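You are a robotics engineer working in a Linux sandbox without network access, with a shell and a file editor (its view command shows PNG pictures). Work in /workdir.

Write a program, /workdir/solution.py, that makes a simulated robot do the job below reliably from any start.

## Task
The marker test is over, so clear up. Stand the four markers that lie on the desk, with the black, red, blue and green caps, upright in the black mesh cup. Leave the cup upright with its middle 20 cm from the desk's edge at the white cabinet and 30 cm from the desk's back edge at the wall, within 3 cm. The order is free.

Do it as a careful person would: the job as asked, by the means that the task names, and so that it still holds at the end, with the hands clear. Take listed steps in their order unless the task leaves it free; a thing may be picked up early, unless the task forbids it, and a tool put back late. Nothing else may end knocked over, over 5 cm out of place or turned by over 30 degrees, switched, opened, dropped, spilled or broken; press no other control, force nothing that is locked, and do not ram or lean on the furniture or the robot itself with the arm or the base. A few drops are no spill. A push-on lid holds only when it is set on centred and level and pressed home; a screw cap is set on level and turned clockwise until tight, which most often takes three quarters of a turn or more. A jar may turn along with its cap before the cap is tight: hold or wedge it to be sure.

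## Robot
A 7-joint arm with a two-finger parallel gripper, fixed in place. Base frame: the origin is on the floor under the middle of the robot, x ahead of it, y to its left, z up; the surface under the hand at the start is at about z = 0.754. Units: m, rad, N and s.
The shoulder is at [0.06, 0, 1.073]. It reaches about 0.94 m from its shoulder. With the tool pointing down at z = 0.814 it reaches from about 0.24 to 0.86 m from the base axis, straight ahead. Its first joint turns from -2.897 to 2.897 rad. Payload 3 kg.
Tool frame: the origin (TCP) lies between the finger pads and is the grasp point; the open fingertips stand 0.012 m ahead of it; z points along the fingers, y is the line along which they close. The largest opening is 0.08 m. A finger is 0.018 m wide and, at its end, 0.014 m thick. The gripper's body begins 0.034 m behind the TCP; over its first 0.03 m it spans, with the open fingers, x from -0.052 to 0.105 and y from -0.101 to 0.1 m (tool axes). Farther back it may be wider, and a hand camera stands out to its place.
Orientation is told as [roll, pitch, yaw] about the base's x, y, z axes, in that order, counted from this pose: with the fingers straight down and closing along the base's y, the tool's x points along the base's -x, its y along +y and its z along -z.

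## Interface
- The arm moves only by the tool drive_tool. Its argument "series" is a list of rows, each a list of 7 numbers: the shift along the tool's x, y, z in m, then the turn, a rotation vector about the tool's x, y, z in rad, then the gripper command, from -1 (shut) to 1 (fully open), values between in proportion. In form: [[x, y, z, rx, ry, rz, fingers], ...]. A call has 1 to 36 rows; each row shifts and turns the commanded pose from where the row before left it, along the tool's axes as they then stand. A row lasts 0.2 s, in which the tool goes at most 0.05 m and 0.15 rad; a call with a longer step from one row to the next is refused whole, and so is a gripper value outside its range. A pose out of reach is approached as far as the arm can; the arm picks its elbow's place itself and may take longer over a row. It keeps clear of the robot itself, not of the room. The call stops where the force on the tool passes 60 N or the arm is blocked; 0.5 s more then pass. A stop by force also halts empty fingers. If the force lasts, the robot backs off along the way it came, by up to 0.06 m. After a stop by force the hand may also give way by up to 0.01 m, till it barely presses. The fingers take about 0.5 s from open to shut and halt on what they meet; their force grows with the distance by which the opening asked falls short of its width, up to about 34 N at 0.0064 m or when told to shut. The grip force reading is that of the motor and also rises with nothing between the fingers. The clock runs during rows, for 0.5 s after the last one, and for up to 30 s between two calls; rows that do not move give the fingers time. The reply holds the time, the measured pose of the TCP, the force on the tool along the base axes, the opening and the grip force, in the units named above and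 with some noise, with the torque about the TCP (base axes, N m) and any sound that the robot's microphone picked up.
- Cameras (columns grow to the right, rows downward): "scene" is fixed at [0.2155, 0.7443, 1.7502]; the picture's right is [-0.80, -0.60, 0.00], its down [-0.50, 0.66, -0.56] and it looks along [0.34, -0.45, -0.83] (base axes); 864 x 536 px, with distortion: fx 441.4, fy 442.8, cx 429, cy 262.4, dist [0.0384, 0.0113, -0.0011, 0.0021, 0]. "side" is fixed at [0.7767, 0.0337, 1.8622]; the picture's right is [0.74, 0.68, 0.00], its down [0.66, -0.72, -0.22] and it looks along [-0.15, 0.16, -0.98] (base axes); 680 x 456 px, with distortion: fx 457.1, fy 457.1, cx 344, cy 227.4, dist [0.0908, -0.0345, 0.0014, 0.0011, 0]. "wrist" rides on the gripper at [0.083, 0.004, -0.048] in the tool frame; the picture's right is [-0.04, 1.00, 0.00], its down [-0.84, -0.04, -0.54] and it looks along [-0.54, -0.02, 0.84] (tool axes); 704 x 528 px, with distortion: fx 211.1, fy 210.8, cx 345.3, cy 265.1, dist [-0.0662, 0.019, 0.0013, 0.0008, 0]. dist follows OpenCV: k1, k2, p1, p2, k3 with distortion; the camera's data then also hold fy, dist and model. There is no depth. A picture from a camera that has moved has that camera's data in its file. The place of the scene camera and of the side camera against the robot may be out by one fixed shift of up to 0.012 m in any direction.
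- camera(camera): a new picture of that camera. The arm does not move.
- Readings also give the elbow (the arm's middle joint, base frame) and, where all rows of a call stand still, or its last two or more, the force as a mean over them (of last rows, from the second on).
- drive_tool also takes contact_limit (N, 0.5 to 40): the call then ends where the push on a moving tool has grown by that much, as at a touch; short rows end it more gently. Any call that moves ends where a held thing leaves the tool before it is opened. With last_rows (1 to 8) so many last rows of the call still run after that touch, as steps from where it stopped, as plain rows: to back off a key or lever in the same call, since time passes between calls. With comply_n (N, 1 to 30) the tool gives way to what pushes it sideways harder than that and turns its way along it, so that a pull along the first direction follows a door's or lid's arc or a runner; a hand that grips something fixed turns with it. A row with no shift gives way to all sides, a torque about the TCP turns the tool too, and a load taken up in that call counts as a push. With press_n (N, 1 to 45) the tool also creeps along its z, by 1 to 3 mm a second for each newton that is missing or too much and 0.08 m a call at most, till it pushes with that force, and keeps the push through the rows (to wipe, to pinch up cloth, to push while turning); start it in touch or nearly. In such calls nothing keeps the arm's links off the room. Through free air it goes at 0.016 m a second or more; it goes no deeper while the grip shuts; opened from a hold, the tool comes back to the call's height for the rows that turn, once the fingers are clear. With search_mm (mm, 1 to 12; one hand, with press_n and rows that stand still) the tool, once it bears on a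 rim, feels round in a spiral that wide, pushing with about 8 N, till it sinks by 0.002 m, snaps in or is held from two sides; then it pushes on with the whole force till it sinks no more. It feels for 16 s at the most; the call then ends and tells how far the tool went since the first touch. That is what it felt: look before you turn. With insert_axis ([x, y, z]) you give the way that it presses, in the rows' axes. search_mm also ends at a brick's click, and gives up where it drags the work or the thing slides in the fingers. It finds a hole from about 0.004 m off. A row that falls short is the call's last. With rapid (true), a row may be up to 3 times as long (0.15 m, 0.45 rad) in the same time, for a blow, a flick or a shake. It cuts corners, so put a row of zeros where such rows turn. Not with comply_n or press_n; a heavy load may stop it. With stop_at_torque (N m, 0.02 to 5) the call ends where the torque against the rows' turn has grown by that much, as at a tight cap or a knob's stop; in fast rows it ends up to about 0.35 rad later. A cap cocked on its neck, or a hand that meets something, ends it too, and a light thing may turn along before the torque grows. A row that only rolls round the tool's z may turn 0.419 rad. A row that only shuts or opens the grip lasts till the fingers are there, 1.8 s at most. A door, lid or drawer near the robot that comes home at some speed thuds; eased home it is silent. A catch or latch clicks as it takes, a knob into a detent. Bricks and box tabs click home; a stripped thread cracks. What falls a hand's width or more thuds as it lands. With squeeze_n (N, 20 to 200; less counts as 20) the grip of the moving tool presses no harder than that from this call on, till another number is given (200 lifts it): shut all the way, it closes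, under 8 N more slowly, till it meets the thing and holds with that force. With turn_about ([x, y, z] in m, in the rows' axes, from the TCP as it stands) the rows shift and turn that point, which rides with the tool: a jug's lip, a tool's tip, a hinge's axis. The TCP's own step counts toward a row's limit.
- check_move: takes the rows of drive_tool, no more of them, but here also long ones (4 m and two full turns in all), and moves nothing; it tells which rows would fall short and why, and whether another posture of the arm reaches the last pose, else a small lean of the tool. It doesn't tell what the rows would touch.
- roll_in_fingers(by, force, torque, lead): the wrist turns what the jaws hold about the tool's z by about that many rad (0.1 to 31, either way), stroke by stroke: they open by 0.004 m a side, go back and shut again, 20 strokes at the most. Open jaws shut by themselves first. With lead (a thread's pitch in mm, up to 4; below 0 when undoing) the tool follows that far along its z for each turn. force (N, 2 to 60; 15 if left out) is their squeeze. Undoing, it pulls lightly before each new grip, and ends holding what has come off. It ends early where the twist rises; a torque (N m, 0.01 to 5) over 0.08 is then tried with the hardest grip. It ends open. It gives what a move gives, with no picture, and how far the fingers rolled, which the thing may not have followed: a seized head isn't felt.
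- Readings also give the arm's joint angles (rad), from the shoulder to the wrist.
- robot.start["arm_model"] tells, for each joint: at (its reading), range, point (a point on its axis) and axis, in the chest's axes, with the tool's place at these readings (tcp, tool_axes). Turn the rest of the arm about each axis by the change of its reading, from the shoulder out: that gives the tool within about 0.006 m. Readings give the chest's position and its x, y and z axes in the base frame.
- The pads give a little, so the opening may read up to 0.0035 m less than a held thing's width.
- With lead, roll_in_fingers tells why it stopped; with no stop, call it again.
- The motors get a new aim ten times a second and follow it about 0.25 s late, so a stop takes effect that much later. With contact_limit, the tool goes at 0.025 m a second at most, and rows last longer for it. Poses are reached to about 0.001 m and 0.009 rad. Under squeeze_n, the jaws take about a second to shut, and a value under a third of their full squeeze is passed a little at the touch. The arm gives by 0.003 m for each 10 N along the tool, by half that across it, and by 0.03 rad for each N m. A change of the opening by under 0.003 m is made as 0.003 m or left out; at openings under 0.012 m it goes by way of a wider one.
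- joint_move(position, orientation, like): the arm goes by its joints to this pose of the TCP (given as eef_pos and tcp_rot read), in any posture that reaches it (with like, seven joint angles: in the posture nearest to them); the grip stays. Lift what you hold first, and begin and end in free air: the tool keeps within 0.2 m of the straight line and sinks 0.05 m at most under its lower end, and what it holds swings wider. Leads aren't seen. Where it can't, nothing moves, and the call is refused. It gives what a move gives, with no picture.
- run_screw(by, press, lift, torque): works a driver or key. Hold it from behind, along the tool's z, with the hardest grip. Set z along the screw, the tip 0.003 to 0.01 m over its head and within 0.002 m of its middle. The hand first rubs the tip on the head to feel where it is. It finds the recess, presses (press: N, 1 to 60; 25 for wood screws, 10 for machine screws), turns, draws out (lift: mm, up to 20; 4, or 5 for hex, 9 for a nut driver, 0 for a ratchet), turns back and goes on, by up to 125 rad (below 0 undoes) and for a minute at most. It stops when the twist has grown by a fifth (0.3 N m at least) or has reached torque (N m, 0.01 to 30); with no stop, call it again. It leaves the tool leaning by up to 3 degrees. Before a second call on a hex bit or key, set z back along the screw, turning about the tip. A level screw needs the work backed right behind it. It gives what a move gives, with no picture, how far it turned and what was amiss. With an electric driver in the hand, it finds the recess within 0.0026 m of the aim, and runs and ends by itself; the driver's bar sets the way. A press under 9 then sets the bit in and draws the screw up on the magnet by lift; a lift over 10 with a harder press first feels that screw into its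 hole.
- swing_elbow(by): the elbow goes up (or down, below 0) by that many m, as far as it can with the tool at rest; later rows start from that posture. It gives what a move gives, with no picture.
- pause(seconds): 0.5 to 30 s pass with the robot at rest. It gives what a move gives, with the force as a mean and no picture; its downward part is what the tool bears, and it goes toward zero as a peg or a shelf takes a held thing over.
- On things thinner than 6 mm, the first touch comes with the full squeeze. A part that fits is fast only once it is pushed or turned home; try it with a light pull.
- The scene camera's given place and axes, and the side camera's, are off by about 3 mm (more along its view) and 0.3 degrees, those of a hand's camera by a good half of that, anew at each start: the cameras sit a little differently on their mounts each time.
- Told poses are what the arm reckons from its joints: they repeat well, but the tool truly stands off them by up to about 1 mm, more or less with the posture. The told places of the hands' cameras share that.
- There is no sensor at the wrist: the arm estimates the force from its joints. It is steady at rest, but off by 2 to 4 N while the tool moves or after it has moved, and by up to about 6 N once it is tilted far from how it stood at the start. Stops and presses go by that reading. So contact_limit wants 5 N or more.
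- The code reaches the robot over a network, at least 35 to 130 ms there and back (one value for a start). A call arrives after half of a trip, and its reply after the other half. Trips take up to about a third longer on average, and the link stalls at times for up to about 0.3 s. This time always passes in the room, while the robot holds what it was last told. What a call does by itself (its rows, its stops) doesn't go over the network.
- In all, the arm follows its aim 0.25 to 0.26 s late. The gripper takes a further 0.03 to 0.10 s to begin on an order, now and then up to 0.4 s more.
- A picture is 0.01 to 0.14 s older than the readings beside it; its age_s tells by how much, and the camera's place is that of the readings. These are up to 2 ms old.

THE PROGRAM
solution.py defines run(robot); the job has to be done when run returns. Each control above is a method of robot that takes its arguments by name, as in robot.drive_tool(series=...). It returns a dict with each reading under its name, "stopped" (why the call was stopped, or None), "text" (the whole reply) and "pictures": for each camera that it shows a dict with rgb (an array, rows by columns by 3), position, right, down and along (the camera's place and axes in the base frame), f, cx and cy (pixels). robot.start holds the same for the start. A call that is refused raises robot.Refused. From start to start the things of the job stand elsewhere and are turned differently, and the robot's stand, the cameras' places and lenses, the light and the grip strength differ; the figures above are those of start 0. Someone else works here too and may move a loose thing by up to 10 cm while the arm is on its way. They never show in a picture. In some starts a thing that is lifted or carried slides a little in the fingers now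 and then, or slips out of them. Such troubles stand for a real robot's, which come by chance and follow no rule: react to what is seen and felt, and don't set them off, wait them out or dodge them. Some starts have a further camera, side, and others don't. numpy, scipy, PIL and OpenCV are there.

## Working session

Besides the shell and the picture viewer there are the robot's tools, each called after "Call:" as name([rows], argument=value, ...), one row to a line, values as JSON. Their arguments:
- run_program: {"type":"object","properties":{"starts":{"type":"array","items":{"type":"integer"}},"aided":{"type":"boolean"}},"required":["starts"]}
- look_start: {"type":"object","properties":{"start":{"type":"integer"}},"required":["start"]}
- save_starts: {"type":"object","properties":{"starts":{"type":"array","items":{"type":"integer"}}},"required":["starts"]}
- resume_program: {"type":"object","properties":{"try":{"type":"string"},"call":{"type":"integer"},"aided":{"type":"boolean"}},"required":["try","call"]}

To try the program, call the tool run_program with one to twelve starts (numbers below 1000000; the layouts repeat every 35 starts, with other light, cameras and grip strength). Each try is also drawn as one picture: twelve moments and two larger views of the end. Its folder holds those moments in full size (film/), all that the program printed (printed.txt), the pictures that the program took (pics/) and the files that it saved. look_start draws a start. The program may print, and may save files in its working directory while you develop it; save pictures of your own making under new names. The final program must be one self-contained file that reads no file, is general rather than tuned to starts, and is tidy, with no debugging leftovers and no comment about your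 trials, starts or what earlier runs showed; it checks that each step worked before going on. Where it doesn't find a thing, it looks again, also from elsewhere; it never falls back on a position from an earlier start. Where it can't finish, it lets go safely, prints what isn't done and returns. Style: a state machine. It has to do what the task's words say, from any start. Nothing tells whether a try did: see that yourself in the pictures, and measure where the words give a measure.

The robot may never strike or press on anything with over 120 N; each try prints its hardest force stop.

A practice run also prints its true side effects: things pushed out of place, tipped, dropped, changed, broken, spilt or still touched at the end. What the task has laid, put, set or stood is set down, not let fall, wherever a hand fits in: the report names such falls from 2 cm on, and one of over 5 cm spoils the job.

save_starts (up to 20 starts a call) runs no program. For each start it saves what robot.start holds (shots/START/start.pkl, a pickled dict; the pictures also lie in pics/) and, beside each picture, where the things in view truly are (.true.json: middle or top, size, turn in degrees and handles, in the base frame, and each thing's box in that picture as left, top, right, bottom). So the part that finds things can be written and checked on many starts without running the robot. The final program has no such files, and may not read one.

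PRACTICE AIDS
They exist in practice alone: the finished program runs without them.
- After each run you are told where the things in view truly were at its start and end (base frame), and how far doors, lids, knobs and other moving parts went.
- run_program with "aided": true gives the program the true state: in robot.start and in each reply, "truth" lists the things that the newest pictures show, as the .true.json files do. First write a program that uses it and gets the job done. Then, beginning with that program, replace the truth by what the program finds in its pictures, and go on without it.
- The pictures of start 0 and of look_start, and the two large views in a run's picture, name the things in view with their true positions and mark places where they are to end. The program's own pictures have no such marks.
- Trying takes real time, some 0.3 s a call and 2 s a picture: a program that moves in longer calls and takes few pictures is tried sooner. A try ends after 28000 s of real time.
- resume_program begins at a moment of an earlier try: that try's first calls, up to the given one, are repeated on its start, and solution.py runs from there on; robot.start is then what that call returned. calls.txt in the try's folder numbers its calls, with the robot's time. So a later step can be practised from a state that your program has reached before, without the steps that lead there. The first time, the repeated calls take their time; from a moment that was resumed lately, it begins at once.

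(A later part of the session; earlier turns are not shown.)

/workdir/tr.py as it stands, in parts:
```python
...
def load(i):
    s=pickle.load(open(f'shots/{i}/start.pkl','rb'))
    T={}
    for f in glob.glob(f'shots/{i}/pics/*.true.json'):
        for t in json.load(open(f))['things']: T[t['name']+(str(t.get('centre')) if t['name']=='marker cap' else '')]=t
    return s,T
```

```bash
cd /workdir && sed -n 960,1145p solution.py && sed -n 1220,1257p solution.py && python - <<'E'
from PIL import Image, ImageDraw
import json
fs=['025','027','038','040','043','060']
W=Image.new('RGB',(528*3,396*2))
for i,f in enumerate(fs):
    im=Image.open(f'runs/028_start180/pics/{f}_wrist.png').convert('RGB').resize((528,396)); ImageDraw.Draw(im).text((5,5),f,fill=(255,0,0)); W.paste(im,(528*(i%3),396*(i//3)))
    print(f,json.load(open(f'runs/028_start180/pics/{f}_wrist.json')).get('position'))
W.save('/tmp/m180.png')
E
```

```text
    def choose(self):
        """Decide what to do next: clear the cup's place, move the cup there, or fill it."""
        room = self.room
        if self.cup_is_placed():
            colours = list(room.lying)
        else:
            colours = [colour for colour, marker in room.lying.items() if marker.gap(room.goal) < CUP_RADIUS + 0.01]
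            if not colours:
                return self.take_cup
        if not colours:
            return self.take_stock if self.unseen_colours() else self.final_check
        self.colour = min(colours, key=lambda colour: (room.marker_grasp(room.lying[colour]) is None,
                                                       room.lying[colour].gap(room.goal)))
        return self.take_marker

    def take_cup(self):
        """Close in on the cup, looking at it on the way, and grip its wall."""
        arm, room = self.arm, self.room
        arm.set_fingers(WIDE_OPEN)
        self.travel(room.cup_grasp().backed(FIRST_LOOK))
        cup = find_cup(arm.look(), room.desk, room.cup)
        if cup is None:
            return self.take_stock
        if self.note_cup(cup) > 0.04:
            return self.take_cup
        self.grasp = room.cup_grasp()
        self.travel(self.grasp.backed(CUP_APPROACH))
        closer = find_cup(arm.look(), room.desk, cup)
        if (closer is None or flat_length(closer - cup) > 0.007) and self.first_doubt(cup):
            return self.take_cup
        arm.set_fingers(CUP_OPENING)
        if not self.approach(self.grasp):
            raise Trouble("the fingers met something on their way to the cup")
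        arm.set_fingers(0, squeeze_n=CUP_SQUEEZE)
        self.cup_in_hand = self.holds_cup()
        if not self.cup_in_hand:
            raise Trouble("the fingers missed the cup's wall")
        return self.carry_cup

    def carry_cup(self):
        """Carry the cup low over the desk, set it down and see where it stands."""
        arm, room = self.arm, self.room
        if arm.rise(CUP_LIFT, 0.01):
            arm.glide(self.grasp.shifted(room.goal - room.cup + CUP_LIFT * UP), 0.012)
        self.note_cup(room.cup + (arm.pose.place - self.grasp.place) * [1, 1, 0])
        self.set_cup_down()
        arm.set_fingers(WIDE_OPEN)
        cup = find_cup(arm.look(), room.desk, room.cup)
        if cup is None:
            return self.take_stock
        self.note_cup(cup)
        return self.inspect_cup if room.inside else self.choose

    def take_marker(self):
        """Close in on the chosen marker, looking at it on the way, grip it and lift it."""
        arm, room = self.arm, self.room
        arm.set_fingers(MARKER_OPENING)
        former = room.lying[self.colour]
        self.travel((room.marker_grasp(former) or room.any_marker_grasp(former)).shifted(FIRST_LOOK * UP))
        marker = find_marker(arm.look(), room.desk, self.colour)
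        if marker is None:
            return self.take_stock
        room.lying[self.colour] = marker
        if marker.distance_to(former) > 0.04:
            return self.take_marker
        usual = room.marker_grasp(marker)
        self.grasp = usual or room.any_marker_grasp(marker)
        self.travel(self.grasp.shifted(MARKER_APPROACH * UP))
        closer = find_marker(arm.look(), room.desk, self.colour)
        if (closer is None or closer.distance_to(marker) > 0.011) and self.first_doubt(marker.foot):
            room.lying[self.colour] = closer or marker
            return self.take_marker
        arm.set_fingers(MARKER_OPENING if usual else SKEWED_OPENING)
        if not self.approach(self.grasp):
            raise Trouble(f"the fingers met something on their way to the {self.colour} marker")
        arm.set_fingers(0, squeeze_n=MARKER_SQUEEZE)
        if not self.holds_marker():
            raise Trouble(f"the fingers missed the {self.colour} marker")
        self.held = between_fingers(room.lying.pop(self.colour).seen_from(self.grasp))
        self.attempts, self.blocked = 0, []
        self.measure_sight_error()
        arm.rise(MARKER_APPROACH, 0.01)
        self.check_hold()
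        return self.bring_marker if usual and self.cup_is_placed() else self.lay_marker_down

    def bring_marker(self):
        """Turn the marker upright beside the cup, see how it sits in the fingers and that the cup is still there."""
        room = self.room
        self.attempts += 1
        self.travel(room.facing_cup(*BESIDE_CUP))
        view, seen = self.look_at_held()
        if self.cap_shift(view, seen) > PLAIN_SLIP:
            self.held = seen
        cup = find_cup(view, room.desk, room.cup)
        if cup is None or flat_length(cup - room.cup) > 0.015:
            raise Trouble("the cup is not where it was")
        if not room.inside or flat_length(cup - room.cup) > 0.006:
            self.note_cup(cup)
        return self.lower_marker

    def lower_marker(self):
        """Hold the marker over a free spot in the cup and lower it, unless it slips or meets something."""
        arm, room = self.arm, self.room
        self.spot, heading = room.place_in_cup(self.held, self.blocked)
        above = room.standing_pose(self.held, self.spot, heading, OVER_CUP)
        self.travel(above)
        if not self.hangs_over_cup():
            return self.bring_marker
        self.approach(room.standing_pose(self.held, self.spot, heading, NEAR_FLOOR))
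        self.check_hold()
        if self.foot_height() > NEAR_FLOOR + 0.005:
            self.blocked.append(self.spot)
        elif self.hangs_over_cup():
            return self.release_marker
        arm.glide(above, 0.01)
        return self.bring_marker

    def release_marker(self):
        """Bring the marker as far down as the cup's rim allows, and ease the fingers open."""
        arm, room = self.arm, self.room
        self.approach(room.standing_pose(self.held, self.spot, heading_of(arm.aim.axes[:, 2]), 0), CREEP)
        arm.set_fingers(arm.width + 0.0035)
        arm.set_fingers(RELEASE_OPENING)
        self.held = None
        room.inside[self.colour] = Rod(self.spot + CUP_FLOOR * UP, UP)
        arm.rise(0.09, 0.006)
        return self.inspect_cup

    def lay_marker_down(self):
        """Lay the held marker on a free and handy part of the desk."""
        arm, room = self.arm, self.room
        pose = room.resting_pose(self.grasp, self.held)
        self.travel(pose.shifted(MARKER_APPROACH * UP))
        self.check_hold()
        self.approach(pose)
        room.lying[self.colour] = self.held.carried_by(pose)
        arm.set_fingers(MARKER_OPENING)
        self.held = None
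        arm.rise(MARKER_APPROACH, 0.01)
        return self.take_stock

    def inspect_cup(self):
        """See where the cup is, which markers are in it, and how they stand."""
        arm, room = self.arm, self.room
        arm.set_fingers(WIDE_OPEN)
        views = []
        for viewpoint in CUP_VIEWPOINTS:
            self.travel(room.facing_cup(*viewpoint))
            views.append(arm.look())
        cups = [cup for cup in (find_cup(view, room.desk, room.cup) for view in views) if cup is not None]
        if not cups or np.ptp(cups, axis=0).max() > 0.012:
            return self.take_stock
        room.cup = np.mean(cups, axis=0)
        found = {colour: find_inside(views, room.cup, colour) for colour in COLOURS if colour not in room.lying}
        room.inside = {colour: marker for colour, marker in found.items() if marker is not None}
        return self.choose

    def final_check(self):
        """Take the hand away and make sure that the cup is still in its place."""
        cup = find_cup(self.overlook(LOOKOUTS[0]), self.room.desk, self.room.cup)
        if cup is None or self.note_cup(cup) > 0.012:
            return self.take_stock
        print("Done: the four markers stand in the cup, and the cup is in its place.")
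        return None

    def recover(self):
        """Get the hand free after a step that failed."""
        if self.held is not None and self.holds_marker():
            return self.lay_marker_down
        self.free_hand()
        return self.take_stock if self.desk_measured else self.survey

    def give_up(self):
        """Say what is not done, and let go safely."""
        undone = [f"the {colour} marker is not in the cup" for colour in COLOURS if colour not in self.room.inside]
        if not (self.desk_measured and self.cup_is_placed()):
            undone.append("the cup is not in its place")
        print("Not done: " + ("; ".join(undone) or "the result could not be confirmed") + ".")
        if self.held is not None and self.holds_marker():
            for _ in range(4):
                if not self.arm.feel_towards(self.arm.aim.shifted(-0.1 * UP), 0.003):
                    break
        self.free_hand()

    # Helpers


    def foot_height(self):
        return self.held.carried_by(self.arm.pose).foot[2] - self.room.cup[2] - CUP_FLOOR

    def holds_cup(self):
        return 0.0006 < self.arm.width < 0.009

    def holds_marker(self):
        return 0.011 < self.arm.width < 0.021

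    def check_hold(self):
        if not self.holds_marker():
            raise Trouble(f"the {self.colour} marker slipped out of the fingers")

    def set_cup_down(self):
        arm = self.arm
        rest = arm.aim.shifted((self.grasp.place[2] - arm.aim.place[2] - 0.003) * UP)
        for _ in range(2):
            if self.holds_cup():
                arm.feel_towards(rest, CREEP)
                arm.rise(0.001)
        arm.set_fingers(CUP_OPENING)
        self.cup_in_hand = False
        arm.glide(arm.aim.backed(0.11))

    def free_hand(self):
        arm = self.arm
        if self.cup_in_hand:
            self.set_cup_down()
            return
        self.held = None
        arm.set_fingers(max(arm.opening, RELEASE_OPENING, round(arm.width + 0.004, 3)))
        if arm.pose.place[2] < ROUGH_DESK_HEIGHT + 0.2:
            arm.rise(0.07, 0.01)


def run(robot):
    Job(robot).run()
025 [0.5628, 0.3579, 1.0137]
027 [0.5622, 0.3569, 0.9384]
038 [0.5714, 0.3061, 1.0336]
040 [0.5724, 0.314, 1.0136]
043 [0.5719, 0.3134, 0.9387]
060 [0.59, 0.2092, 1.0039]
```

View /tmp/m180.png

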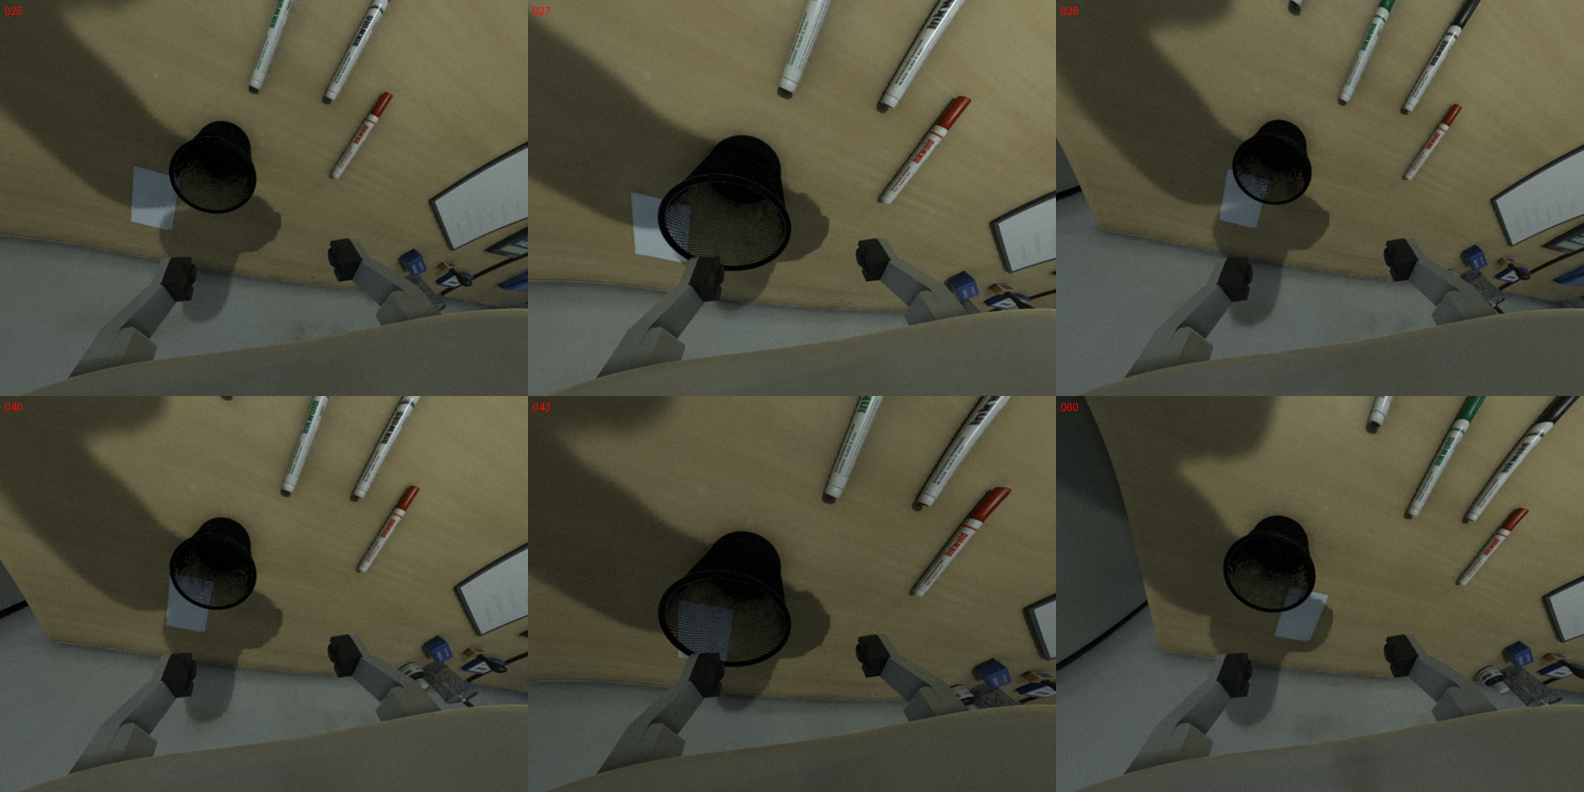

